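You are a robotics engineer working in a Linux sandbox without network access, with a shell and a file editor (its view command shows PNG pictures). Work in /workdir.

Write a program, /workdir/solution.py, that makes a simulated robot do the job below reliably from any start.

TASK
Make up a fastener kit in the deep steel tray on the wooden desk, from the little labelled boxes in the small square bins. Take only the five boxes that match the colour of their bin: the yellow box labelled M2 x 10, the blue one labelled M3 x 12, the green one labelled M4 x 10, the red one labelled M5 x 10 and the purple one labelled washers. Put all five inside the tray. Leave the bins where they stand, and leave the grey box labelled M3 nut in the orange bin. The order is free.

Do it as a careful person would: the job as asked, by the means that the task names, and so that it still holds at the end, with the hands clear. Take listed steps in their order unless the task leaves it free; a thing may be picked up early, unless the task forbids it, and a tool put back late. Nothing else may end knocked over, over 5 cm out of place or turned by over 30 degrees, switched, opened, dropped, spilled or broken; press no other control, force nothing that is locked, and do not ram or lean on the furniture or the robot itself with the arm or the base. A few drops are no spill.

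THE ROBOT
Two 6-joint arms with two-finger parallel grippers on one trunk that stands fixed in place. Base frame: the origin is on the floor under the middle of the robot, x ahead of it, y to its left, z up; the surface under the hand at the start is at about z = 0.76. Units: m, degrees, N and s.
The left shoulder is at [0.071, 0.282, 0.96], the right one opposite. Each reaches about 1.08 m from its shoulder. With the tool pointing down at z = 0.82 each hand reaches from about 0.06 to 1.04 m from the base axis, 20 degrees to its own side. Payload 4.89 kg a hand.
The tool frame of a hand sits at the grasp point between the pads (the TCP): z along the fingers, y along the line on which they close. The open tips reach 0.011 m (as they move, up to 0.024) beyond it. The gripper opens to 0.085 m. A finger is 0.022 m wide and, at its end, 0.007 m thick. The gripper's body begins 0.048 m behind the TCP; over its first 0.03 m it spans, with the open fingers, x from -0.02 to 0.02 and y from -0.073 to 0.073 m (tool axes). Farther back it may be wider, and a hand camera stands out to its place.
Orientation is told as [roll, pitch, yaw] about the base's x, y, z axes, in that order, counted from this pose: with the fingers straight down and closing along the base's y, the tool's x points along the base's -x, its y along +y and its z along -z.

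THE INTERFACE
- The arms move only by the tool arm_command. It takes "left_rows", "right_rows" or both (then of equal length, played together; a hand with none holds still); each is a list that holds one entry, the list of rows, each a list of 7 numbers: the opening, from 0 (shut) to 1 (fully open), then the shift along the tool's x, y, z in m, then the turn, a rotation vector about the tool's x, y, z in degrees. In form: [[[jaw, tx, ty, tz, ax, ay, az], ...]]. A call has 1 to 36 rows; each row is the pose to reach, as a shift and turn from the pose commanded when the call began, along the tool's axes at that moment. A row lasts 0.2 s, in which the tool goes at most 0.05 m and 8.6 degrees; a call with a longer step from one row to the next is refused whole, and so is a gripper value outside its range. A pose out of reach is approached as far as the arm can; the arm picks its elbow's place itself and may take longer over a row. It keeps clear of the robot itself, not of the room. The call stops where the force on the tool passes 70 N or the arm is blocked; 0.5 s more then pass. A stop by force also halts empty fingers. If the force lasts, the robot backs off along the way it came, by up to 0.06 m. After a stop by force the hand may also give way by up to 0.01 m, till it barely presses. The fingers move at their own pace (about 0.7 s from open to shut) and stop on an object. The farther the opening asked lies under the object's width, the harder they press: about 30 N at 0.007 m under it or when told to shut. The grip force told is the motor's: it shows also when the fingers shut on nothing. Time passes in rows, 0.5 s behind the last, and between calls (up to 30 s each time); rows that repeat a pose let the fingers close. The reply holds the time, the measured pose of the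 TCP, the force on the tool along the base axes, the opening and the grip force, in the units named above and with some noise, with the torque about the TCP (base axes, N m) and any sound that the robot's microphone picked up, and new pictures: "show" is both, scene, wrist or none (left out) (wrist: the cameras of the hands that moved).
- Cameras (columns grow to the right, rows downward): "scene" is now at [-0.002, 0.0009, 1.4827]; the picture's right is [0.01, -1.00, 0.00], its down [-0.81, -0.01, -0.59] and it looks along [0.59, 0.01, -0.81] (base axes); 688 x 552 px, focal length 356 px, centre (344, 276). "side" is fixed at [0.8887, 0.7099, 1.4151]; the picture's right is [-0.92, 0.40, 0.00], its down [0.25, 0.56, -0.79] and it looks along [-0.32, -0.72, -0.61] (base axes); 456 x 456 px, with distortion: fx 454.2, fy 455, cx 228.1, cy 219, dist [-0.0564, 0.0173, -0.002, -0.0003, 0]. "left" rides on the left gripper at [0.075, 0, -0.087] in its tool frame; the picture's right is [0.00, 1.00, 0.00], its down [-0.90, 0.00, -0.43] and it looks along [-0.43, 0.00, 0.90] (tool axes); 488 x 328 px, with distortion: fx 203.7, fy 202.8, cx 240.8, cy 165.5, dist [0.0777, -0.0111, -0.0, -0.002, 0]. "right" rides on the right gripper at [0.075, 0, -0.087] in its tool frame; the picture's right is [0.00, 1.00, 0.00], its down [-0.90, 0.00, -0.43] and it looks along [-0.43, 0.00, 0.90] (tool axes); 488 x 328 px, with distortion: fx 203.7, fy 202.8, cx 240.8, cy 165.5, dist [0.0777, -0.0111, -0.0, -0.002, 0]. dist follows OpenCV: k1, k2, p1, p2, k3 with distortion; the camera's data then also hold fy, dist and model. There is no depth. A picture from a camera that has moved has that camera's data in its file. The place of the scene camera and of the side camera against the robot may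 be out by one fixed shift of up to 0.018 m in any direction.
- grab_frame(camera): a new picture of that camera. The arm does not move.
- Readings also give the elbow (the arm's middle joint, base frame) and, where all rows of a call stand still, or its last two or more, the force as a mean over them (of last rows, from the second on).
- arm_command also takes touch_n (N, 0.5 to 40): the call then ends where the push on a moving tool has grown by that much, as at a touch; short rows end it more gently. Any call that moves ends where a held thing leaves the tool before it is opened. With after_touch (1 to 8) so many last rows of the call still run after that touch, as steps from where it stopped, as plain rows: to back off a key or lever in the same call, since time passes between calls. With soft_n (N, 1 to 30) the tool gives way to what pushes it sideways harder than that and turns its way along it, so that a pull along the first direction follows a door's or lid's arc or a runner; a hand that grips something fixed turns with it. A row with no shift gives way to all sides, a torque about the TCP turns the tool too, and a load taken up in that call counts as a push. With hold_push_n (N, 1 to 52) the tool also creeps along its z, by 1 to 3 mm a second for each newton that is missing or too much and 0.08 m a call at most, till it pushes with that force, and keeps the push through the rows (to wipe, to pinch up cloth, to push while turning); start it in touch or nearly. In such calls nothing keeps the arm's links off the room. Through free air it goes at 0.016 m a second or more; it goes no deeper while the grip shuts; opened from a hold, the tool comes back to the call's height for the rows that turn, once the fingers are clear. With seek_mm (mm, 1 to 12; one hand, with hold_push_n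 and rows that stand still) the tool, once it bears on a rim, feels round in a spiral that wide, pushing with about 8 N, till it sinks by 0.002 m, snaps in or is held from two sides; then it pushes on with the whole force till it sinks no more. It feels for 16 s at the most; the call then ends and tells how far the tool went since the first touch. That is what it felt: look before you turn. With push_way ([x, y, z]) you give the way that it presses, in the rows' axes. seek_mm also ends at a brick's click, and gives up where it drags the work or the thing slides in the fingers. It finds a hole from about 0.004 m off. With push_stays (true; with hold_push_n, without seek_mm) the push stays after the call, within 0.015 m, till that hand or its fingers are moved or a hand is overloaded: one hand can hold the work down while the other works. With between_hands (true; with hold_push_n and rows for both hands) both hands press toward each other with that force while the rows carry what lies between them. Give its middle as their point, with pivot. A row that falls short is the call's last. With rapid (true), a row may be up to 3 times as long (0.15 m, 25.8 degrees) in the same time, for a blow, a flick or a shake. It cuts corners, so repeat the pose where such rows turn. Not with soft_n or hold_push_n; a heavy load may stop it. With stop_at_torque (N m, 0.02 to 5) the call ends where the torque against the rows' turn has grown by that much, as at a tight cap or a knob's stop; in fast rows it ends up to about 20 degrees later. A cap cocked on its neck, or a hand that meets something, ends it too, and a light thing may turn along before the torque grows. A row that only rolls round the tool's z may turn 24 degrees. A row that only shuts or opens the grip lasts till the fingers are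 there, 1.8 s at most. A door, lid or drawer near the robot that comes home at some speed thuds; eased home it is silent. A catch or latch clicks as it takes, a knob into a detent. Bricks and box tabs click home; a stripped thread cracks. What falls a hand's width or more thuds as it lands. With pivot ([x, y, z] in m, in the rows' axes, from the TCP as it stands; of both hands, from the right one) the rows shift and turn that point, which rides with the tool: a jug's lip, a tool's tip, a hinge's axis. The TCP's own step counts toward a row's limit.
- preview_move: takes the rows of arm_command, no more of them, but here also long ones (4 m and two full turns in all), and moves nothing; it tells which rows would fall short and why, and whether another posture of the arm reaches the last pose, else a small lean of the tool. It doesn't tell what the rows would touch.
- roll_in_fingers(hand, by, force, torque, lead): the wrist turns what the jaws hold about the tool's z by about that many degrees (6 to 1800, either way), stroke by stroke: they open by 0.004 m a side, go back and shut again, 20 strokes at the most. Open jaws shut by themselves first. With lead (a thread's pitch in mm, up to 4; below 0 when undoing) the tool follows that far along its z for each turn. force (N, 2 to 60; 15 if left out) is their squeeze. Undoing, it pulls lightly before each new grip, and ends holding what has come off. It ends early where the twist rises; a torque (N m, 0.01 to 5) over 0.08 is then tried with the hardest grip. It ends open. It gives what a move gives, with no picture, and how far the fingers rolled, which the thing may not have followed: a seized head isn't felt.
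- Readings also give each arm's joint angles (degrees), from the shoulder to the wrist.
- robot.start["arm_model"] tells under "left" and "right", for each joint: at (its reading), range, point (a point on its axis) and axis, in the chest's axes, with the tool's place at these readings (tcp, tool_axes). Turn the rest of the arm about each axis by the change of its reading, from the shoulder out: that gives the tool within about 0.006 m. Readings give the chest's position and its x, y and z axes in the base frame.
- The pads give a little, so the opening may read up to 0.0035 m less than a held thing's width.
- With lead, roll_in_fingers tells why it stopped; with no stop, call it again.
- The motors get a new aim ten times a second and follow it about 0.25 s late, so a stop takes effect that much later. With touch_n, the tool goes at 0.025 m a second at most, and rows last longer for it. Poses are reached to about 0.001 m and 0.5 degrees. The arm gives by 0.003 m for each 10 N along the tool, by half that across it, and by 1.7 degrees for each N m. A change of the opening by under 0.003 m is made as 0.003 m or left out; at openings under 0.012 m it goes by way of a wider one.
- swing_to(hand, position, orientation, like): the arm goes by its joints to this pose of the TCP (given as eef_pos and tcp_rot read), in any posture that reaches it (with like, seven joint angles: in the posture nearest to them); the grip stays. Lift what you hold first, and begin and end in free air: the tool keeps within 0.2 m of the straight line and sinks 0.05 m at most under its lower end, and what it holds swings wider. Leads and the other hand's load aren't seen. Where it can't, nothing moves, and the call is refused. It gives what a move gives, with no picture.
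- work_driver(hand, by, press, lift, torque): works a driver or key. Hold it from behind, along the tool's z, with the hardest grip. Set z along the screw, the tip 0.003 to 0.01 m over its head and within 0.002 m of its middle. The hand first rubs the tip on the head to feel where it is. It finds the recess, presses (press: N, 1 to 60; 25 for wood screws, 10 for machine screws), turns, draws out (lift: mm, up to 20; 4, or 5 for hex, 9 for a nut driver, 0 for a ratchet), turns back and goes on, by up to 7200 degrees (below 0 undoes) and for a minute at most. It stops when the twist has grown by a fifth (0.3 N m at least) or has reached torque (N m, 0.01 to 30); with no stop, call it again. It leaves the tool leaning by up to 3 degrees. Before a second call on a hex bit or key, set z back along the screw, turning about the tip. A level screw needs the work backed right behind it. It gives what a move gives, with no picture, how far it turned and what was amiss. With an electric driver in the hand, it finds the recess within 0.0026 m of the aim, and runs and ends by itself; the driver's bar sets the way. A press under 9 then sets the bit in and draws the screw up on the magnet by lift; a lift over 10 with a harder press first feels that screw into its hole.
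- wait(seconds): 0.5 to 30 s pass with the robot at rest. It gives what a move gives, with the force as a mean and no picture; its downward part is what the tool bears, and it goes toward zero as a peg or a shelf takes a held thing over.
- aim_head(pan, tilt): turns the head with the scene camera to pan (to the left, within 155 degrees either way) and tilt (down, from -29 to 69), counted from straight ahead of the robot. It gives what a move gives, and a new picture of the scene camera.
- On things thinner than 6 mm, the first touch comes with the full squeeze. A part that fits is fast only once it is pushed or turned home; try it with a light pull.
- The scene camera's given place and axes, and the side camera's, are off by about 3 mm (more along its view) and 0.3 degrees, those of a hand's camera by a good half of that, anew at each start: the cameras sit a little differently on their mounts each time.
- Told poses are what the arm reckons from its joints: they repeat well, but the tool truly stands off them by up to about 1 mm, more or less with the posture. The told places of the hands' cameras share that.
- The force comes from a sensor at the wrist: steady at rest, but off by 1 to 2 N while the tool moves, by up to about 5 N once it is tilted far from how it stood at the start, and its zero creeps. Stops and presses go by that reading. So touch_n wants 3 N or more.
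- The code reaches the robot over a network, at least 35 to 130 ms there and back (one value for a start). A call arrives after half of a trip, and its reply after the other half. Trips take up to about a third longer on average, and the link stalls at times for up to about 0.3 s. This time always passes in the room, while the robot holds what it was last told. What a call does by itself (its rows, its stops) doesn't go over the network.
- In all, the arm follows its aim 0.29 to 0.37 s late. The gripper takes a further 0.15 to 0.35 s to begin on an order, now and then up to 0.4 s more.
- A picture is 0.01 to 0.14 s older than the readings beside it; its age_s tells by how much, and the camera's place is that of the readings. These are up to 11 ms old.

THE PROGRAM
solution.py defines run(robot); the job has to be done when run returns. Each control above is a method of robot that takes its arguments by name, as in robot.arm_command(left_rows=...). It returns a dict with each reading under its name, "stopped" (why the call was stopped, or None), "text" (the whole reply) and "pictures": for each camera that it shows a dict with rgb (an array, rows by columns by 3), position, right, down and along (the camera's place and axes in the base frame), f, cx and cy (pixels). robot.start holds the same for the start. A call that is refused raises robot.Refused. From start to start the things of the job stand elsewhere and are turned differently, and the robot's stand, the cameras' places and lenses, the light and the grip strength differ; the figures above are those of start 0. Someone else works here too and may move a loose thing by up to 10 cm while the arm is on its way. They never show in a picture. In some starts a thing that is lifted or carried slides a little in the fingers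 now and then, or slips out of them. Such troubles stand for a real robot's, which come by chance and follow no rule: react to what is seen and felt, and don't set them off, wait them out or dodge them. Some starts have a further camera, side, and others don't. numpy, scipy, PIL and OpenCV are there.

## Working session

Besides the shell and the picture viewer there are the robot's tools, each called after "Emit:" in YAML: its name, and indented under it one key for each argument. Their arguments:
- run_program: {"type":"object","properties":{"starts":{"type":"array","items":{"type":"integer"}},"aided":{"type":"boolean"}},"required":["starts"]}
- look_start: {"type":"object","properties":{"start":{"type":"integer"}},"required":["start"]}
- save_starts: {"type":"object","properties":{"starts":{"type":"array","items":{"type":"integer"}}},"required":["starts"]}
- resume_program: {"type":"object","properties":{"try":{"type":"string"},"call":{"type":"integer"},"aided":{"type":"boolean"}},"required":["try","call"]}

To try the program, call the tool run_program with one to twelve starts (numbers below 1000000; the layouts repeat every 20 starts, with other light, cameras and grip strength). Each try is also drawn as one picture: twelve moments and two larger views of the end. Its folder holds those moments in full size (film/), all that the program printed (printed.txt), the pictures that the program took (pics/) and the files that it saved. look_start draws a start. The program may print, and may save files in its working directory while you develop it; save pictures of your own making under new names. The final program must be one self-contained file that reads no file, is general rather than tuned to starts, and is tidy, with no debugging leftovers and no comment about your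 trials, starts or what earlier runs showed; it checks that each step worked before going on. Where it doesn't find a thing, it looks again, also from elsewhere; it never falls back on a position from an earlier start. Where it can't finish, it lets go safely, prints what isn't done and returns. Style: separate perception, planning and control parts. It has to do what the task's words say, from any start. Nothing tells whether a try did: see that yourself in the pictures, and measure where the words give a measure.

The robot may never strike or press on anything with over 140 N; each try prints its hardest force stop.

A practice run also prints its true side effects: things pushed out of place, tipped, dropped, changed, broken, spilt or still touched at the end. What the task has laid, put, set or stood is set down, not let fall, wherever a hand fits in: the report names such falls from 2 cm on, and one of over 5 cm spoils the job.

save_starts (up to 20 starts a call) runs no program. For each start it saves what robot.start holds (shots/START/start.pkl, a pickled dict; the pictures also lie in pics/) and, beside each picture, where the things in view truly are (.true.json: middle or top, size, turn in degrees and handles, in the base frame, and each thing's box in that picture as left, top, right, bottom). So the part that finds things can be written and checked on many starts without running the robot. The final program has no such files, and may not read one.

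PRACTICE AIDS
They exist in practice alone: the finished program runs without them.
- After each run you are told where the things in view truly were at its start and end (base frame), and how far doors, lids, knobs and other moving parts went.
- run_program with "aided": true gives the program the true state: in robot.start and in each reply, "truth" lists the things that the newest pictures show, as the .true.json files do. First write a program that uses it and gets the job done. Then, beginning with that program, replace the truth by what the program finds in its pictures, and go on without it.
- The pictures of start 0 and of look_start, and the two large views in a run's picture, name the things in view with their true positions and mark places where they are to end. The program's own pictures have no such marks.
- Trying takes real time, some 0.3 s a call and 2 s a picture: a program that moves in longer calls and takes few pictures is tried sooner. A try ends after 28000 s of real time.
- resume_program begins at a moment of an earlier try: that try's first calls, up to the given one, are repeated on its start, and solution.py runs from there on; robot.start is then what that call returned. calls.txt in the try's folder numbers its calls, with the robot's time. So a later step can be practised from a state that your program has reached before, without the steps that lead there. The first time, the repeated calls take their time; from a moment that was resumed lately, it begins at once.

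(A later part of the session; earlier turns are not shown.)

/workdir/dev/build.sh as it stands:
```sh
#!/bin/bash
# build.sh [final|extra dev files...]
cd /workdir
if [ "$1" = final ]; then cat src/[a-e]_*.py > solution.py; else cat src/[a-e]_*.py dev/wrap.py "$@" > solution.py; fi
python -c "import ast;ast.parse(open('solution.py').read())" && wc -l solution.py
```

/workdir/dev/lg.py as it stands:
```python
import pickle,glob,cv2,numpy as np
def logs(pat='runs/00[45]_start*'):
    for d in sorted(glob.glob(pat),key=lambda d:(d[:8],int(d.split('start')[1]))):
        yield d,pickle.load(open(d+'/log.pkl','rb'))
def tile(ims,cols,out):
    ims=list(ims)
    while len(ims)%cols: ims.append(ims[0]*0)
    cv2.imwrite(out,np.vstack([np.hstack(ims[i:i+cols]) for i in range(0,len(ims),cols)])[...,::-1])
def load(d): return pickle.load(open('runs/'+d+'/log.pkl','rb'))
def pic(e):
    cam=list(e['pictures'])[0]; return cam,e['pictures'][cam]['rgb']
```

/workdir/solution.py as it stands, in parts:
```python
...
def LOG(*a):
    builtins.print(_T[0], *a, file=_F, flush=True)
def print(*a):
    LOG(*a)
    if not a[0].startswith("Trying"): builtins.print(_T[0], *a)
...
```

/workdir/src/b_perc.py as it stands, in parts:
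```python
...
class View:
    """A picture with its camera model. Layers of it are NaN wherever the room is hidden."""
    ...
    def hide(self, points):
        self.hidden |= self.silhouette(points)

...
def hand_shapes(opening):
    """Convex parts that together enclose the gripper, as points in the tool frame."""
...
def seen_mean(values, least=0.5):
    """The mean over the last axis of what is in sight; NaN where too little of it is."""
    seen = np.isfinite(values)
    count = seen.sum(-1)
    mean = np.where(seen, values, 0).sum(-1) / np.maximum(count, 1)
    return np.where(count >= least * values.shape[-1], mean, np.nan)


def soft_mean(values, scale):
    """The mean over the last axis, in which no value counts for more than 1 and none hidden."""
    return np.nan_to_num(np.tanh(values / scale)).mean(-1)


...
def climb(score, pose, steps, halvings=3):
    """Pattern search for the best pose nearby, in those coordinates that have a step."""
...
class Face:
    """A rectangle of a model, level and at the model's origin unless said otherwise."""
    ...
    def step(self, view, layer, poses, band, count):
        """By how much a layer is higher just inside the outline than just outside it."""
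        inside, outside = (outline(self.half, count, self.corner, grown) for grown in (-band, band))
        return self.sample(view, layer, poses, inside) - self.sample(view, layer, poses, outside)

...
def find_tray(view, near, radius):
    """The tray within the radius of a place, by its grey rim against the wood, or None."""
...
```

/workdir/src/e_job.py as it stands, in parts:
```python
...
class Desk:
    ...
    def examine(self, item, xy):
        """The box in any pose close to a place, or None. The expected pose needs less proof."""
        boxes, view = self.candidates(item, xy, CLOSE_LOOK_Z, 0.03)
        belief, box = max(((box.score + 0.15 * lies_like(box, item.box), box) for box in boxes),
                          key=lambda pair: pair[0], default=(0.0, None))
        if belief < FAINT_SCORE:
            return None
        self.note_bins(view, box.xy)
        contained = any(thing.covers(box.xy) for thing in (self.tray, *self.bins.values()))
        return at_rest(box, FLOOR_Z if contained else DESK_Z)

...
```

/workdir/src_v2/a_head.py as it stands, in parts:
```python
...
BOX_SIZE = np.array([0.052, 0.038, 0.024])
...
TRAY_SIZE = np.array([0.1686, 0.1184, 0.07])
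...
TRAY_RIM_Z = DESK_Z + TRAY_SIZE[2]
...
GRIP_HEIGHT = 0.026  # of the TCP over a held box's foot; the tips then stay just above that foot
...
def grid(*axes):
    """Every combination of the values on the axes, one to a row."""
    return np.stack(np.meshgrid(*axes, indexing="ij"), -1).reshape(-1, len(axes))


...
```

```bash
cd /workdir; sed -i 's/box.score + 0.15 \* lies_like/box.score + 0.1 * lies_like/' src/e_job.py; dev/build.sh final; python - <<'E'
import ast,re,collections
s=open('solution.py').read(); t=ast.parse(s)
names=[]
for n in ast.walk(t):
    if isinstance(n,(ast.FunctionDef,ast.ClassDef)): names.append(n.name)
for n in t.body:
    if isinstance(n,ast.Assign):
        names+=[x.id for tg in n.targets for x in ast.walk(tg) if isinstance(x,ast.Name)]
print('used once:',[n for n in set(names) if len(re.findall(r'\b%s\b'%n,s))<2])
print('long:',[i for i,l in enumerate(s.splitlines(),1) if len(l)>100])
print('suspect:',re.findall(r'\b(open\(|truth|pickle|LOG|DEBUG|imwrite|random|sleep)',s))
E
cp solution.py final_v1.py; sed -n '/^# The job/,$p' solution.py | sed -n '1,35p;165,245p'
```

```text
1434 solution.py
used once: ['run']
long: []
suspect: []
# The job
# ---------------------------------------------------------------------------------------------

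WORK_AREA = (np.array([0.70, 0.0]), 0.55)  # middle and radius of what the arms reach on the desk
SEARCH_SPOTS = grid([0.74], span(0.4, 0.2))  # together they show the work area
MOVED_RADIUS = 0.12  # how far a thing may be from where it was last seen
MOST_STEPS, MOST_TRIES, MOST_SLIDES, MOST_SEARCHES = 70, 12, 5, 2


@dataclass(eq=False)
class Item:
    """One of the five boxes, and how far the work on it has got."""
    colour: str
    box: Thing = None  # as it was last seen or put
    unsure: bool = True  # it has to be looked for before anything is done with it
    fallen: bool = False  # it has slipped, and has not been set down since
    faint: bool = False  # a single picture has failed to show it
    snags: tuple = ()  # what the fingers have met beside it
    tries: int = 0
    slides: int = 0
    failed_searches: int = 0

    @property
    def plain(self):
        """Whether one picture from above is enough to find it."""
        return self.box.upright and not self.faint


class Desk:
    """What is known of the things on the desk, and the ways of looking at them."""

    def __init__(self, robot):
        self.robot = robot
        self.hands = {arm.side: Hand(robot, arm) for arm in ARMS}
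        self.hand = None  # the one that is out over the desk
        for aside in (-0.06, 0.06, 0.0):
            hand.travel(xy + tool_axes(yaw)[:2, :2] @ (-0.03, aside), z, yaw)
            views.append(hand.look())
        return views

    def candidates(self, item, xy, z, radius):
        views = self.look_around(xy, z)
        others = [other.box for other in self.lying() if other is not item and not other.unsure]
        return find_fallen_boxes(views, item.colour, xy, radius, others), views[-1]

    def examine(self, item, xy):
        """The box in any pose close to a place, or None. The expected pose needs less proof."""
        boxes, view = self.candidates(item, xy, CLOSE_LOOK_Z, 0.03)
        belief, box = max(((box.score + 0.1 * lies_like(box, item.box), box) for box in boxes),
                          key=lambda pair: pair[0], default=(0.0, None))
        if belief < FAINT_SCORE:
            return None
        self.note_bins(view, box.xy)
        contained = any(thing.covers(box.xy) for thing in (self.tray, *self.bins.values()))
        return at_rest(box, FLOOR_Z if contained else DESK_Z)

    def likely_places(self, item):
        """Where the box was last, and then what looks like it farther and farther away."""
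        spots = list(SEARCH_SPOTS)
        if item.box is not None:
            yield item.box.xy
            spots = [item.box.xy] + sorted(spots, key=lambda spot: distance(spot, item.box.xy))
        for spot in spots:
            boxes, _ = self.candidates(item, spot, WIDE_LOOK_Z, 0.16)
            for rank, box in enumerate(boxes):
                if box.score > FAINT_SCORE and apart_from(box.centre, boxes[:rank]):
                    yield box.xy

    def locate(self, item):
        """Searches for a box in any pose.

        A faint likeness will do where the box was expected, and for want of a better one where
        it may have fallen onto the tray's bright steel.
        """
        packed = [other.box for other in self.in_tray() if other is not item]
        found = []
        for xy in self.likely_places(item):
            box = self.examine(item, xy)
            if box is None:
                continue
            if box.score > SURE_SCORE or lies_like(box, item.box):
                found = [box]
                break
            if item.fallen and self.tray.covers(box.xy) and is_borne(box, packed):
                found.append(box)
        item.unsure = not found
        item.failed_searches = 0 if found else item.failed_searches + 1
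        if not found:
            raise Setback(f"the {item.colour} box was not found")
        item.box = max(found, key=lambda box: box.score)

    def measure(self, item):
        """A close and fresh look at a box that is about to be handled."""
        if item.plain:
            self.hover_over(item)
            return
        hand = self.use_at(item.box.xy)
        marks = [other for other in self.lying() if other.plain and not other.unsure]
        if hand.camera_shift is None and marks:
            self.calibrate(min(marks, key=lambda other: distance(other.box.xy, hand.arm.pivot)))
        self.locate(item)


class Job:
    """Decides on the next step and carries it out."""

    def __init__(self, robot):
        self.desk = Desk(robot)
        self.carried = None
        self.tray_touched = False

    def undone(self):
        inside = self.desk.in_tray()
        return [item for item in self.desk.items
                if item not in inside or item.unsure or item.fallen]
```

Emit:
run_program:
  starts: [100,101,102,103,104,105,106,107,108,109]

```text
start 100: the program ran to its end; ended at 249 s after 157 calls; force stops 0; side effects: none; picture: runs/017_start100/film.png
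truly, at the start (base frame, m): screw box middle [0.68, 0.24, 0.776], turned -90.0 degrees; ultrasonic tank middle [0.687, 0.081, 0.795], turned 89.0 degrees; screw box middle [0.82, 0.24, 0.776], turned -90.0 degrees; screw box middle [0.68, -0.14, 0.776], turned -90.0 degrees; screw box middle [0.68, -0.28, 0.776], turned -90.0 degrees; washer box middle [0.8, -0.21, 0.776], turned -90.0 degrees; nut box middle [0.67, 0.38, 0.776], turned -90.0 degrees; printed bin middle [0.68, 0.24, 0.78], turned -90.0 degrees; printed bin middle [0.68, -0.28, 0.78], turned -90.0 degrees; printed bin middle [0.68, -0.14, 0.78], turned -90.0 degrees; printed bin middle [0.67, 0.38, 0.78], turned -90.0 degrees; printed bin middle [0.8, -0.21, 0.78], turned -90.0 degrees; printed bin middle [0.82, 0.24, 0.78], turned -90.0 degrees
truly, at the end (base frame, m): screw box middle [0.715, 0.14, 0.776], turned 179.0 degrees; ultrasonic tank middle [0.687, 0.081, 0.795], turned 89.0 degrees; screw box middle [0.658, 0.141, 0.776], turned 179.0 degrees; screw box middle [0.714, 0.021, 0.776], turned -1.0 degrees; screw box middle [0.657, 0.022, 0.776], turned -1.0 degrees; washer box middle [0.686, 0.082, 0.776], turned -1.0 degrees; nut box middle [0.67, 0.38, 0.776], turned -90.0 degrees; printed bin middle [0.67, 0.38, 0.78], turned -90.0 degrees; printed bin middle [0.68, -0.28, 0.78], turned -90.0 degrees; printed bin middle [0.68, 0.24, 0.78], turned -90.0 degrees; gooseneck holder middle [0.843, 0.389, 0.801], turned -90.0 degrees; needle-nose pliers middle [0.806, 0.498, 0.765], turned -140.0 degrees; printed bin middle [0.68, -0.14, 0.78], turned -90.0 degrees; soldering iron middle [0.941, 0.463, 0.869], turned -6.0 degrees; printed bin middle [0.82, 0.24, 0.78], turned -90.0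 degrees; printed bin middle [0.8, -0.21, 0.78], turned -90.0 degrees
truly, parts that move: soldering station heat dial turns from 0 (shut) to 180 (open) degrees: 0 at the start, 0 to 0 on the way, 0 at the end; soldering station power switch turns from -12 (shut) to 12 (open) degrees: -12 at the start, -12 to -12 on the way, -12 at the end
Trying again: the yellow box is not under the fingertips.
All five boxes are in the tray.

start 101: the program ran to its end; ended at 242 s after 147 calls; force stops 0; side effects: none; picture: runs/017_start101/film.png
truly, at the start (base frame, m): screw box middle [0.68, 0.29, 0.776], turned -90.0 degrees; ultrasonic tank middle [0.778, 0.076, 0.795], turned -79.0 degrees; screw box middle [0.82, 0.29, 0.776], turned -90.0 degrees; screw box middle [0.68, -0.09, 0.776], turned -90.0 degrees; screw box middle [0.68, -0.23, 0.776], turned -90.0 degrees; washer box middle [0.8, -0.16, 0.776], turned -90.0 degrees; nut box middle [0.67, 0.43, 0.776], turned -90.0 degrees; printed bin middle [0.68, 0.29, 0.78], turned -90.0 degrees; printed bin middle [0.67, 0.43, 0.78], turned -90.0 degrees; printed bin middle [0.82, 0.29, 0.78], turned -90.0 degrees; gooseneck holder middle [0.843, 0.439, 0.801], turned -90.0 degrees; soldering iron middle [0.941, 0.513, 0.869], turned -6.0 degrees; printed bin middle [0.68, -0.09, 0.78], turned -90.0 degrees; needle-nose pliers middle [0.806, 0.548, 0.765], turned -140.0 degrees; printed bin middle [0.68, -0.23, 0.78], turned -90.0 degrees; usb stick middle [0.884, 0.499, 0.764], turned 110.0 degrees
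truly, at the end (base frame, m): screw box middle [0.792, 0.141, 0.776], turned -169.0 degrees; ultrasonic tank middle [0.778, 0.076, 0.795], turned -79.0 degrees; screw box middle [0.816, 0.022, 0.776], turned -170.0 degrees; screw box middle [0.761, 0.011, 0.776], turned 11.0 degrees; screw box middle [0.739, 0.128, 0.776], turned 11.0 degrees; washer box middle [0.779, 0.076, 0.776], turned 11.0 degrees; nut box middle [0.67, 0.43, 0.776], turned -90.0 degrees; printed bin middle [0.67, 0.43, 0.78], turned -90.0 degrees; printed bin middle [0.68, 0.29, 0.78], turned -90.0 degrees; printed bin middle [0.68, -0.23, 0.78], turned -90.0 degrees; gooseneck holder middle [0.843, 0.439, 0.801], turned -90.0 degrees; printed bin middle [0.82, 0.29, 0.78], turned -90.0 degrees; needle-nose pliers middle [0.806, 0.548, 0.765], turned -140.0 degrees; soldering iron middle [0.941, 0.513, 0.869], turned -6.0 degrees; flux brush middle [0.865, -0.46, 0.769], turned -90.0 degrees; lithium cell middle [0.898, -0.381, 0.769], turned -85.0 degrees
truly, parts that move: soldering station heat dial turns from 0 (shut) to 180 (open) degrees: 0 at the start, 0 to 0 on the way, 0 at the end; soldering station power switch turns from -12 (shut) to 12 (open) degrees: -12 at the start, -12 to -12 on the way, -12 at the end
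All five boxes are in the tray.

start 102: the program ran to its end; ended at 281 s after 175 calls; force stops 0; side effects: none; picture: runs/017_start102/film.png
truly, at the start (base frame, m): screw box middle [0.68, 0.29, 0.776], turned -90.0 degrees; ultrasonic tank middle [0.719, 0.078, 0.795], turned 177.0 degrees; screw box middle [0.82, 0.29, 0.776], turned -90.0 degrees; screw box middle [0.68, -0.09, 0.776], turned -90.0 degrees; screw box middle [0.68, -0.23, 0.776], turned -90.0 degrees; washer box middle [0.8, -0.16, 0.776], turned -90.0 degrees; nut box middle [0.67, 0.43, 0.776], turned -90.0 degrees; printed bin middle [0.68, 0.29, 0.78], turned -90.0 degrees; printed bin middle [0.67, 0.43, 0.78], turned -90.0 degrees; printed bin middle [0.82, 0.29, 0.78], turned -90.0 degrees; printed bin middle [0.68, -0.23, 0.78], turned -90.0 degrees; printed bin middle [0.68, -0.09, 0.78], turned -90.0 degrees; gooseneck holder middle [0.843, 0.439, 0.801], turned -90.0 degrees
truly, at the end (base frame, m): screw box middle [0.78, 0.101, 0.776], turned -94.0 degrees; ultrasonic tank middle [0.719, 0.078, 0.795], turned 177.0 degrees; screw box middle [0.664, 0.107, 0.776], turned -96.0 degrees; screw box middle [0.777, 0.045, 0.776], turned -94.0 degrees; screw box middle [0.657, 0.053, 0.776], turned -93.0 degrees; washer box middle [0.717, 0.059, 0.776], turned -94.0 degrees; nut box middle [0.67, 0.43, 0.776], turned -90.0 degrees; printed bin middle [0.67, 0.43, 0.78], turned -90.0 degrees; printed bin middle [0.68, 0.29, 0.78], turned -90.0 degrees; printed bin middle [0.68, -0.23, 0.78], turned -90.0 degrees; gooseneck holder middle [0.843, 0.439, 0.801], turned -90.0 degrees; printed bin middle [0.82, 0.29, 0.78], turned -90.0 degrees;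 needle-nose pliers middle [0.806, 0.548, 0.765], turned -140.0 degrees; flux brush middle [0.865, -0.46, 0.769], turned -90.0 degrees; soldering iron middle [0.941, 0.513, 0.869], turned -6.0 degrees; lithium cell middle [0.898, -0.381, 0.769], turned -85.0 degrees
truly, parts that move: soldering station heat dial turns from 0 (shut) to 180 (open) degrees: 0 at the start, 0 to 0 on the way, 0 at the end; soldering station power switch turns from -12 (shut) to 12 (open) degrees: -12 at the start, -12 to -12 on the way, -12 at the end
Trying again: the fingertips did not meet the blue box.
All five boxes are in the tray.

start 103: the program ran to its end; ended at 243 s after 148 calls; force stops 0; side effects: none; picture: runs/017_start103/film.png
truly, at the start (base frame, m): screw box middle [0.73, 0.24, 0.776], turned -90.0 degrees; ultrasonic tank middle [0.726, 0.087, 0.795], turned 16.0 degrees; screw box middle [0.87, 0.24, 0.776], turned -90.0 degrees; screw box middle [0.73, -0.14, 0.776], turned -90.0 degrees; screw box middle [0.73, -0.28, 0.776], turned -90.0 degrees; washer box middle [0.85, -0.21, 0.776], turned -90.0 degrees; nut box middle [0.72, 0.38, 0.776], turned -90.0 degrees; printed bin middle [0.73, 0.24, 0.78], turned -90.0 degrees; printed bin middle [0.72, 0.38, 0.78], turned -90.0 degrees; printed bin middle [0.87, 0.24, 0.78], turned -90.0 degrees; printed bin middle [0.73, -0.14, 0.78], turned -90.0 degrees; printed bin middle [0.73, -0.28, 0.78], turned -90.0 degrees; gooseneck holder middle [0.893, 0.389, 0.801], turned -90.0 degrees
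truly, at the end (base frame, m): screw box middle [0.776, 0.13, 0.776], turned -74.0 degrees; ultrasonic tank middle [0.726, 0.087, 0.795], turned 16.0 degrees; screw box middle [0.79, 0.077, 0.776], turned -74.0 degrees; screw box middle [0.675, 0.045, 0.776], turned -74.0 degrees; screw box middle [0.66, 0.099, 0.776], turned -74.0 degrees; washer box middle [0.721, 0.102, 0.776], turned -74.0 degrees; nut box middle [0.72, 0.38, 0.776], turned -90.0 degrees; printed bin middle [0.72, 0.38, 0.78], turned -90.0 degrees; printed bin middle [0.73, -0.28, 0.78], turned -90.0 degrees; printed bin middle [0.73, 0.24, 0.78], turned -90.0 degrees; gooseneck holder middle [0.893, 0.389, 0.801], turned -90.0 degrees; needle-nose pliers middle [0.856, 0.498, 0.765], turned -140.0 degrees; printed bin middle [0.73, -0.14, 0.78], turned -90.0 degrees; printed bin middle [0.87, 0.24, 0.78], turned -90.0 degrees; printed bin middle [0.85, -0.21, 0.78], turned -90.0 degrees; soldering iron middle [0.991, 0.463, 0.869], turned -6.0 degrees
truly, parts that move: soldering station heat dial turns from 0 (shut) to 180 (open) degrees: 0 at the start, 0 to 0 on the way, 0 at the end; soldering station power switch turns from -12 (shut) to 12 (open) degrees: -12 at the start, -12 to -12 on the way, -12 at the end
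All five boxes are in the tray.

start 104: the program ran to its end; ended at 271 s after 176 calls; force stops 0; side effects: none; picture: runs/017_start104/film.png
truly, at the start (base frame, m): screw box middle [0.73, 0.29, 0.776], turned -90.0 degrees; ultrasonic tank middle [0.738, 0.147, 0.795], turned 176.0 degrees; screw box middle [0.87, 0.29, 0.776], turned -90.0 degrees; screw box middle [0.73, -0.09, 0.776], turned -90.0 degrees; screw box middle [0.73, -0.23, 0.776], turned -90.0 degrees; washer box middle [0.85, -0.16, 0.776], turned -90.0 degrees; nut box middle [0.72, 0.43, 0.776], turned -90.0 degrees; printed bin middle [0.73, 0.29, 0.78], turned -90.0 degrees; printed bin middle [0.72, 0.43, 0.78], turned -90.0 degrees; printed bin middle [0.73, -0.09, 0.78], turned -90.0 degrees; printed bin middle [0.87, 0.29, 0.78], turned -90.0 degrees; printed bin middle [0.73, -0.23, 0.78], turned -90.0 degrees; gooseneck holder middle [0.893, 0.439, 0.801], turned -90.0 degrees
truly, at the end (base frame, m): screw box middle [0.799, 0.17, 0.776], turned -95.0 degrees; ultrasonic tank middle [0.738, 0.147, 0.795], turned 176.0 degrees; screw box middle [0.795, 0.115, 0.776], turned -95.0 degrees; screw box middle [0.676, 0.124, 0.776], turned -95.0 degrees; screw box middle [0.681, 0.179, 0.776], turned -96.0 degrees; washer box middle [0.739, 0.148, 0.776], turned -95.0 degrees; nut box middle [0.72, 0.43, 0.776], turned -90.0 degrees; printed bin middle [0.72, 0.43, 0.78], turned -90.0 degrees; printed bin middle [0.73, 0.29, 0.78], turned -90.0 degrees; printed bin middle [0.73, -0.23, 0.78], turned -90.0 degrees; gooseneck holder middle [0.893, 0.439, 0.801], turned -90.0 degrees; printed bin middle [0.87, 0.29, 0.78], turned -90.0 degrees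; needle-nose pliers middle [0.856, 0.548, 0.765], turned -140.0 degrees; flux brush middle [0.915, -0.46, 0.769], turned -90.0 degrees; printed bin middle [0.73, -0.09, 0.78], turned -90.0 degrees
truly, parts that move: soldering station heat dial turns from 0 (shut) to 180 (open) degrees: 0 at the start, 0 to 0 on the way, 0 at the end; soldering station power switch turns from -12 (shut) to 12 (open) degrees: -12 at the start, -12 to -12 on the way, -12 at the end
Trying again: a box slipped out of the fingers.
All five boxes are in the tray.

start 105: the program ran to its end; ended at 282 s after 174 calls; force stops 0; side effects: none; picture: runs/017_start105/film.png
truly, at the start (base frame, m): screw box middle [0.68, 0.24, 0.776], turned -90.0 degrees; ultrasonic tank middle [0.749, 0.018, 0.795], turned 72.0 degrees; screw box middle [0.82, 0.24, 0.776], turned -90.0 degrees; screw box middle [0.68, -0.14, 0.776], turned -90.0 degrees; screw box middle [0.68, -0.28, 0.776], turned -90.0 degrees; washer box middle [0.8, -0.21, 0.776], turned -90.0 degrees; nut box middle [0.67, 0.38, 0.776], turned -90.0 degrees; printed bin middle [0.68, 0.24, 0.78], turned -90.0 degrees; printed bin middle [0.67, 0.38, 0.78], turned -90.0 degrees; printed bin middle [0.82, 0.24, 0.78], turned -90.0 degrees; printed bin middle [0.68, -0.28, 0.78], turned -90.0 degrees; printed bin middle [0.68, -0.14, 0.78], turned -90.0 degrees; gooseneck holder middle [0.843, 0.389, 0.801], turned -90.0 degrees; soldering iron middle [0.941, 0.463, 0.869], turned -6.0 degrees; printed bin middle [0.8, -0.21, 0.78], turned -90.0 degrees; needle-nose pliers middle [0.806, 0.498, 0.765], turned -140.0 degrees
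truly, at the end (base frame, m): screw box middle [0.793, 0.064, 0.776], turned 162.0 degrees; ultrasonic tank middle [0.748, 0.017, 0.795], turned 71.0 degrees; screw box middle [0.74, 0.082, 0.776], turned 161.0 degrees; screw box middle [0.752, -0.051, 0.776], turned -18.0 degrees; screw box middle [0.702, -0.031, 0.776], turned -19.0 degrees; washer box middle [0.762, 0.009, 0.776], turned -19.0 degrees; nut box middle [0.67, 0.38, 0.776], turned -90.0 degrees; printed bin middle [0.67, 0.38, 0.78], turned -90.0 degrees; printed bin middle [0.68, -0.28, 0.78], turned -90.0 degrees; printed bin middle [0.68, 0.24, 0.78], turned -90.0 degrees; gooseneck holder middle [0.843, 0.389, 0.801], turned -90.0 degrees; needle-nose pliers middle [0.806, 0.498, 0.765], turned -140.0 degrees; printed bin middle [0.68, -0.14, 0.78], turned -90.0 degrees; soldering iron middle [0.941, 0.463, 0.869], turned -6.0 degrees; printed bin middle [0.8, -0.21, 0.78], turned -90.0 degrees; printed bin middle [0.82, 0.24, 0.78], turned -90.0 degrees
truly, parts that move: soldering station heat dial turns from 0 (shut) to 180 (open) degrees: 0 at the start, 0 to 0 on the way, 0 at the end; soldering station power switch turns from -12 (shut) to 12 (open) degrees: -12 at the start, -12 to -12 on the way, -12 at the end
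Trying again: the tray is not where it was.
All five boxes are in the tray.

start 106: the program ran to its end; ended at 245 s after 155 calls; force stops 0; side effects: none; picture: runs/017_start106/film.png
truly, at the start (base frame, m): screw box middle [0.68, 0.29, 0.776], turned -90.0 degrees; ultrasonic tank middle [0.743, 0.103, 0.795], turned -24.0 degrees; screw box middle [0.82, 0.29, 0.776], turned -90.0 degrees; screw box middle [0.68, -0.09, 0.776], turned -90.0 degrees; screw box middle [0.68, -0.23, 0.776], turned -90.0 degrees; washer box middle [0.8, -0.16, 0.776], turned -90.0 degrees; nut box middle [0.67, 0.43, 0.776], turned -90.0 degrees; printed bin middle [0.68, 0.29, 0.78], turned -90.0 degrees; printed bin middle [0.68, -0.23, 0.78], turned -90.0 degrees; printed bin middle [0.67, 0.43, 0.78], turned -90.0 degrees; printed bin middle [0.68, -0.09, 0.78], turned -90.0 degrees; printed bin middle [0.82, 0.29, 0.78], turned -90.0 degrees; printed bin middle [0.8, -0.16, 0.78], turned -90.0 degrees; gooseneck holder middle [0.843, 0.439, 0.801], turned -90.0 degrees; driver board middle [0.905, -0.26, 0.764], turned -82.0 degrees; soldering iron middle [0.941, 0.513, 0.869], turned -6.0 degrees
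truly, at the end (base frame, m): screw box middle [0.808, 0.105, 0.776], turned -113.0 degrees; ultrasonic tank middle [0.743, 0.103, 0.795], turned -24.0 degrees; screw box middle [0.699, 0.151, 0.776], turned -114.0 degrees; screw box middle [0.786, 0.052, 0.776], turned -114.0 degrees; screw box middle [0.676, 0.101, 0.776], turned -114.0 degrees; washer box middle [0.736, 0.087, 0.776], turned -114.0 degrees; nut box middle [0.67, 0.43, 0.776], turned -90.0 degrees; printed bin middle [0.67, 0.43, 0.78], turned -90.0 degrees; printed bin middle [0.68, 0.29, 0.78], turned -90.0 degrees; printed bin middle [0.68, -0.23, 0.78], turned -90.0 degrees; gooseneck holder middle [0.843, 0.439, 0.801], turned -90.0 degrees; printed bin middle [0.82, 0.29, 0.78], turned -90.0 degrees; needle-nose pliers middle [0.806, 0.548, 0.765], turned -140.0 degrees; soldering iron middle [0.941, 0.513, 0.869], turned -6.0 degrees; flux brush middle [0.865, -0.46, 0.769], turned -90.0 degrees; lithium cell middle [0.898, -0.381, 0.769], turned -85.0 degrees
truly, parts that move: soldering station heat dial turns from 0 (shut) to 180 (open) degrees: 0 at the start, 0 to 0 on the way, 0 at the end; soldering station power switch turns from -12 (shut) to 12 (open) degrees: -12 at the start, -12 to -12 on the way, -12 at the end
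Trying again: the yellow box is not under the fingertips.
All five boxes are in the tray.

start 107: the program ran to its end; ended at 248 s after 146 calls; force stops 0; side effects: none; picture: runs/017_start107/film.png
truly, at the start (base frame, m): screw box middle [0.68, 0.29, 0.776], turned -90.0 degrees; ultrasonic tank middle [0.767, 0.123, 0.795], turned 80.0 degrees; screw box middle [0.82, 0.29, 0.776], turned -90.0 degrees; screw box middle [0.68, -0.09, 0.776], turned -90.0 degrees; screw box middle [0.68, -0.23, 0.776], turned -90.0 degrees; washer box middle [0.8, -0.16, 0.776], turned -90.0 degrees; nut box middle [0.67, 0.43, 0.776], turned -90.0 degrees; printed bin middle [0.68, 0.29, 0.78], turned -90.0 degrees; printed bin middle [0.67, 0.43, 0.78], turned -90.0 degrees; printed bin middle [0.82, 0.29, 0.78], turned -90.0 degrees; printed bin middle [0.68, -0.23, 0.78], turned -90.0 degrees; printed bin middle [0.68, -0.09, 0.78], turned -90.0 degrees; gooseneck holder middle [0.843, 0.439, 0.801], turned -90.0 degrees; soldering iron middle [0.941, 0.513, 0.869], turned -6.0 degrees
truly, at the end (base frame, m): screw box middle [0.804, 0.177, 0.776], turned 170.0 degrees; ultrasonic tank middle [0.767, 0.123, 0.795], turned 80.0 degrees; screw box middle [0.748, 0.187, 0.776], turned 170.0 degrees; screw box middle [0.784, 0.059, 0.776], turned -10.0 degrees; screw box middle [0.727, 0.07, 0.776], turned -10.0 degrees; washer box middle [0.767, 0.124, 0.776], turned -10.0 degrees; nut box middle [0.67, 0.43, 0.776], turned -90.0 degrees; printed bin middle [0.67, 0.43, 0.78], turned -90.0 degrees; printed bin middle [0.68, 0.29, 0.78], turned -90.0 degrees; printed bin middle [0.68, -0.23, 0.78], turned -90.0 degrees; gooseneck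 holder middle [0.843, 0.439, 0.801], turned -90.0 degrees; printed bin middle [0.82, 0.29, 0.78], turned -90.0 degrees; needle-nose pliers middle [0.806, 0.548, 0.765], turned -140.0 degrees; soldering iron middle [0.941, 0.513, 0.869], turned -6.0 degrees; flux brush middle [0.865, -0.46, 0.769], turned -90.0 degrees; lithium cell middle [0.898, -0.381, 0.769], turned -85.0 degrees
truly, parts that move: soldering station heat dial turns from 0 (shut) to 180 (open) degrees: 0 at the start, 0 to 0 on the way, 0 at the end; soldering station power switch turns from -12 (shut) to 12 (open) degrees: -12 at the start, -12 to -12 on the way, -12 at the end
All five boxes are in the tray.

start 108: the program ran to its end; ended at 241 s after 147 calls; force stops 0; side effects: none; picture: runs/017_start108/film.png
truly, at the start (base frame, m): screw box middle [0.68, 0.19, 0.776], turned -90.0 degrees; ultrasonic tank middle [0.787, 0.035, 0.795], turned -175.0 degrees; screw box middle [0.82, 0.19, 0.776], turned -90.0 degrees; screw box middle [0.68, -0.19, 0.776], turned -90.0 degrees; screw box middle [0.68, -0.33, 0.776], turned -90.0 degrees; washer box middle [0.8, -0.26, 0.776], turned -90.0 degrees; nut box middle [0.67, 0.33, 0.776], turned -90.0 degrees; printed bin middle [0.68, -0.33, 0.78], turned -90.0 degrees; printed bin middle [0.68, 0.19, 0.78], turned -90.0 degrees; printed bin middle [0.68, -0.19, 0.78], turned -90.0 degrees; printed bin middle [0.67, 0.33, 0.78], turned -90.0 degrees; printed bin middle [0.82, 0.19, 0.78], turned -90.0 degrees; printed bin middle [0.8, -0.26, 0.78], turned -90.0 degrees; gooseneck holder middle [0.843, 0.339, 0.801], turned -90.0 degrees; soldering iron middle [0.941, 0.413, 0.869], turned -6.0 degrees
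truly, at the end (base frame, m): screw box middle [0.844, 0.069, 0.776], turned -85.0 degrees; ultrasonic tank middle [0.787, 0.035, 0.795], turned -175.0 degrees; screw box middle [0.848, 0.011, 0.776], turned -85.0 degrees; screw box middle [0.729, 0.003, 0.776], turned -85.0 degrees; screw box middle [0.725, 0.058, 0.776], turned -85.0 degrees; washer box middle [0.789, 0.019, 0.776], turned -85.0 degrees; nut box middle [0.67, 0.33, 0.776], turned -90.0 degrees; printed bin middle [0.67, 0.33, 0.78], turned -90.0 degrees; printed bin middle [0.68, -0.33, 0.78], turned -90.0 degrees; printed bin middle [0.68, -0.19, 0.78], turned -90.0 degrees; printed bin middle [0.68, 0.19, 0.78], turned -90.0 degrees; needle-nose pliers middle [0.806, 0.448, 0.765], turned -140.0 degrees; gooseneck holder middle [0.843, 0.339, 0.801], turned -90.0 degrees; printed bin middle [0.8, -0.26, 0.78], turned -90.0 degrees; soldering iron middle [0.941, 0.413, 0.869], turned -6.0 degrees; usb stick middle [0.884, 0.399, 0.764], turned 110.0 degrees
truly, parts that move: soldering station heat dial turns from 0 (shut) to 180 (open) degrees: 0 at the start, 0 to 0 on the way, 0 at the end; soldering station power switch turns from -12 (shut) to 12 (open) degrees: -12 at the start, -12 to -12 on the way, -12 at the end
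All five boxes are in the tray.

start 109: the program ran to its end; ended at 255 s after 159 calls; force stops 0; side effects: none; picture: runs/017_start109/film.png
truly, at the start (base frame, m): screw box middle [0.68, 0.19, 0.776], turned -90.0 degrees; ultrasonic tank middle [0.77, -0.003, 0.795], turned 121.0 degrees; screw box middle [0.82, 0.19, 0.776], turned -90.0 degrees; screw box middle [0.68, -0.19, 0.776], turned -90.0 degrees; screw box middle [0.68, -0.33, 0.776], turned -90.0 degrees; washer box middle [0.8, -0.26, 0.776], turned -90.0 degrees; nut box middle [0.67, 0.33, 0.776], turned -90.0 degrees; printed bin middle [0.68, -0.33, 0.78], turned -90.0 degrees; printed bin middle [0.68, -0.19, 0.78], turned -90.0 degrees; printed bin middle [0.8, -0.26, 0.78], turned -90.0 degrees; printed bin middle [0.68, 0.19, 0.78], turned -90.0 degrees; printed bin middle [0.67, 0.33, 0.78], turned -90.0 degrees; driver board middle [0.905, -0.36, 0.764], turned -82.0 degrees; solder reel middle [0.912, -0.26, 0.796], turned -90.0 degrees; lithium cell middle [0.898, -0.481, 0.769], turned -85.0 degrees; soldering station power switch middle [0.96, -0.204, 0.819], turned to -12.0 degrees (shut -12.0, open 12.0)
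truly, at the end (base frame, m): screw box middle [0.823, -0.039, 0.776], turned -150.0 degrees; ultrasonic tank middle [0.77, -0.003, 0.795], turned 121.0 degrees; screw box middle [0.763, 0.063, 0.776], turned -149.0 degrees; screw box middle [0.776, -0.069, 0.776], turned 31.0 degrees; screw box middle [0.715, 0.033, 0.776], turned 31.0 degrees; washer box middle [0.77, -0.004, 0.776], turned 31.0 degrees; nut box middle [0.67, 0.33, 0.776], turned -90.0 degrees; printed bin middle [0.67, 0.33, 0.78], turned -90.0 degrees; printed bin middle [0.68, -0.33, 0.78], turned -90.0 degrees; printed bin middle [0.68, 0.19, 0.78], turned -90.0 degrees; needle-nose pliers middle [0.806, 0.448, 0.765], turned -140.0 degrees; printed bin middle [0.68, -0.19, 0.78], turned -90.0 degrees; gooseneck holder middle [0.843, 0.339, 0.801], turned -90.0 degrees; printed bin middle [0.8, -0.26, 0.78], turned -90.0 degrees; soldering iron middle [0.941, 0.413, 0.869], turned -6.0 degrees; usb stick middle [0.884, 0.399, 0.764], turned 110.0 degrees
truly, parts that move: soldering station power switch turns from -12 (shut) to 12 (open) degrees: -12 at the start, -12 to -12 on the way, -12 at the end; soldering station heat dial turns from 0 (shut) to 180 (open) degrees: 0 at the start, 0 to 0 on the way, 0 at the end
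All five boxes are in the tray.
```

```bash
cd /workdir; cat > dev/v11.py <<'E'
import sys,glob,cv2,numpy as np
sys.path.insert(0,'dev')
from lg import tile
ims=[]
for d in sorted(glob.glob('runs/%s_start*'%sys.argv[1])):
    f=sorted(glob.glob(d+'/pics/*.png'))[-1]
    im=cv2.resize(cv2.imread(f)[...,::-1],(366,246)).copy(); cv2.putText(im,d[-3:],(2,18),0,.7,(255,0,255),2); ims.append(im)
tile(ims,4,'/tmp/a.png')
E
python dev/v11.py 017; ls runs/017_start105/pics/*.png | xargs -n1 basename | tr '\n' ' '
```

```text
000_left.png 000_right.png 000_scene.png 000_side.png 003_scene.png 005_left.png 008_left.png 011_left.png 013_left.png 015_left.png 017_left.png 021_left.png 027_left.png 035_left.png 039_left.png 046_left.png 048_left.png 051_left.png 054_left.png 061_left.png 068_left.png 072_left.png 080_left.png 085_right.png 088_right.png 090_right.png 093_right.png 095_right.png 097_right.png 100_right.png 106_right.png 114_right.png 117_right.png 124_right.png 127_right.png 129_right.png 132_right.png 138_right.png 145_right.png 149_right.png 155_right.png 158_right.png 160_right.png 163_right.png 169_right.png 176_scene.png 179_right.png 185_right.png 187_right.png 189_right.png 192_right.png 198_right.png 204_right.png 
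```

View /tmp/a.png

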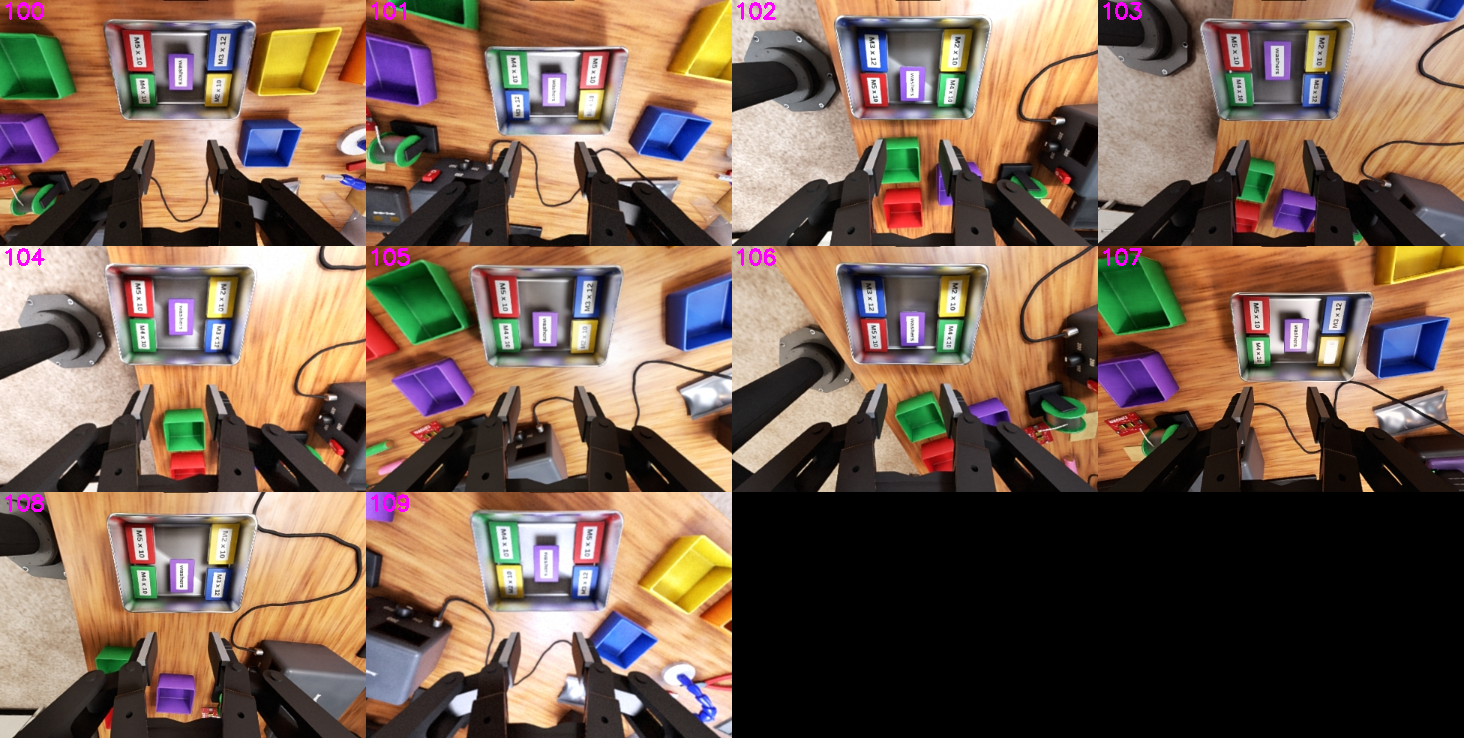

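```bash
cd /workdir; cat runs/017_start105/pics/169_right.json | head -c 900; echo; cat > dev/e15.py <<'E'
import sys,json; sys.path.insert(0,'dev')
from lg import *; from core import *
d='runs/017_start105/pics/'
tile([cv2.resize(cv2.imread(d+n)[...,::-1],(732,492)) for n in ('169_right.png','179_right.png')],2,'/tmp/a.png')
E
python dev/e15.py; sed -n 125,140p runs/017_start105/calls.txt
```

```text
{"position": [0.72, 0.0273, 1.0319], "right": [0.3137, 0.9495, -0.0033], "down": [0.8582, -0.282, 0.4289], "along": [0.4063, -0.1374, -0.9034], "f": 203.7, "cx": 240.8, "cy": 165.5, "fy": 202.8, "dist": [0.0777, -0.0111, -0.0, -0.002, 0], "model": "radial", "age_s": 0.03}
125 201.6 s arm_command
126 202.7 s arm_command
127 206.0 s arm_command
128 206.0 s grab_frame
129 209.5 s arm_command
130 209.5 s grab_frame
131 210.9 s arm_command
132 211.0 s grab_frame
133 213.2 s arm_command
134 214.5 s arm_command
135 214.6 s grab_frame
136 217.0 s arm_command
137 218.9 s arm_command
138 220.2 s arm_command
139 223.0 s arm_command
140 223.0 s grab_frame
```

View /tmp/a.png

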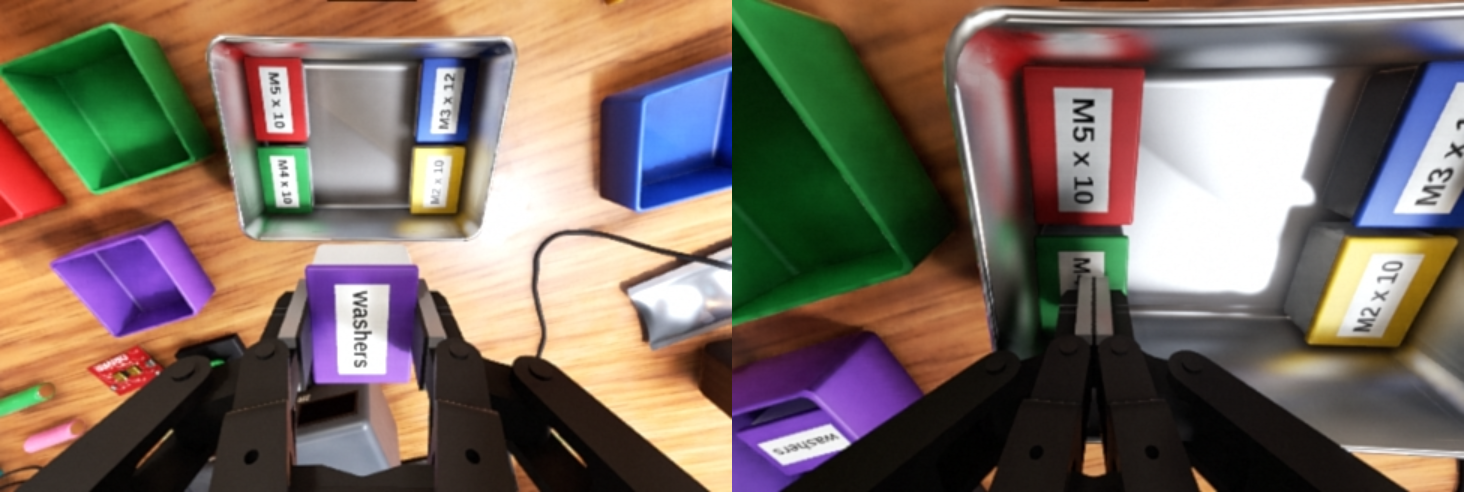

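```bash
cd /workdir; cat > dev/e15.py <<'E'
import sys,json; sys.path.insert(0,'dev')
from lg import *; from core import *
def pv(f):
    p=json.load(open(f+'.json')); p['rgb']=cv2.imread(f+'.png')[...,::-1]; return View(p)
v=pv('runs/017_start105/pics/169_right'); true=np.array([.749,.018])
print(find_tray(v,true,.12))
warmth,colours=v.warmth(),v.colours(); rim=Face(TRAY_SIZE[:2]/2,corner=.014)
def likeness(poses, band=0.007):
    cooler = -rim.step(v, warmth, poses, band, 6)
    sides = np.nan_to_num(seen_mean(cooler.reshape(len(poses), 4, -1), 0.3))
    return sides
def sharp(poses, band=.0015):
    change = np.linalg.norm(rim.step(v, colours, poses, band, 24), axis=-1)
    return 0.7 * soft_mean(-rim.step(v, warmth, poses, band, 24), 0.2)+ 0.3 * soft_mean(change, 0.3)
p=np.r_[true,TRAY_RIM_Z,72,0,0]
print(likeness(p[None])/.35, climb(sharp,p,(.001,.001,0,1,0,0)))
for dx in np.arange(-.004,.005,.002): print([ (lambda t:t and round(t.score,2))(find_tray(v,true+(dx,dy),.12)) for dy in np.arange(-.004,.005,.002)])
E
python dev/e15.py
```

```text
Thing(centre=array([0.7485, 0.018 , 0.795 ]), yaw=np.float64(71.25), size=array([0.1686, 0.1184, 0.07  ]), score=0.7227432727813721, tilt=0.0, lid_up=True)
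[[0.18596936 0.81169776 0.62362926 0.2675929 ]] (array([7.485e-01, 1.800e-02, 8.300e-01, 7.125e+01, 0.000e+00, 0.000e+00]), 0.7227432727813721)
[0.72, 0.72, 0.72, 0.72, 0.72]
[0.72, 0.72, 0.72, 0.72, 0.72]
[0.72, 0.72, 0.72, 0.72, 0.72]
[0.72, 0.72, 0.72, 0.72, 0.72]
[0.72, 0.72, 0.72, 0.72, 0.72]
```

```bash
cd /workdir; cat >> dev/e15.py <<'E'
print('masked')
r,d,a=v.axes; x=-.43*a-.9*d; z=.9*a-.43*d; R=np.c_[x/np.linalg.norm(x),r,z/np.linalg.norm(z)]; tcp=v.origin-R@(.075,0,-.087); print(tcp)
hx,hy=BOX_SIZE[:2]/2+.002
for s in hand_shapes(.0375)+[grid((-hx,hx),(-hy,hy),(GRIP_HEIGHT-.024,GRIP_HEIGHT+.012))]: v.hide(tcp+s@R.T)
warmth,colours=v.warmth(),v.colours()
print(likeness(p[None])/.35, climb(sharp,p,(.001,.001,0,1,0,0)))
for dx in np.arange(-.004,.005,.002): print([ (lambda t:t and round(t.score,2))(find_tray(v,true+(dx,dy),.12)) for dy in np.arange(-.004,.005,.002)])
o=v.origin.copy()
for dz in (-.005,.005):
  v.origin=o+(0,0,dz); print([ (lambda t:t and round(t.score,2))(find_tray(v,true+(dx,0),.12)) for dx in np.arange(-.004,.005,.002)])
v.origin=o
im=(v.rgb*255).astype(np.uint8); im[v.hidden]//=3; w=np.nan_to_num(warmth/.35*255).astype(np.uint8)
tile([cv2.resize(i,(732,492)) for i in (im,np.dstack([w]*3))],2,'/tmp/a.png')
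E
python dev/e15.py | tail -10
```

```text
[0.79092156 0.00356421 0.94471637]
[[0.18596936 0.81169776 0.62362926 0.13587411]] (array([7.48375e-01, 1.80000e-02, 8.30000e-01, 7.13750e+01, 0.00000e+00,
       0.00000e+00]), 0.6250358819961548)
[0.63, 0.63, 0.63, 0.63, 0.63]
[0.63, 0.63, 0.63, 0.63, 0.63]
[0.63, 0.34, 0.34, 0.63, 0.63]
[0.63, 0.63, None, 0.63, 0.63]
[0.63, 0.63, 0.63, 0.63, 0.63]
[0.54, 0.54, 0.54, 0.54, 0.54]
[0.34, None, None, 0.46, 0.34]
```

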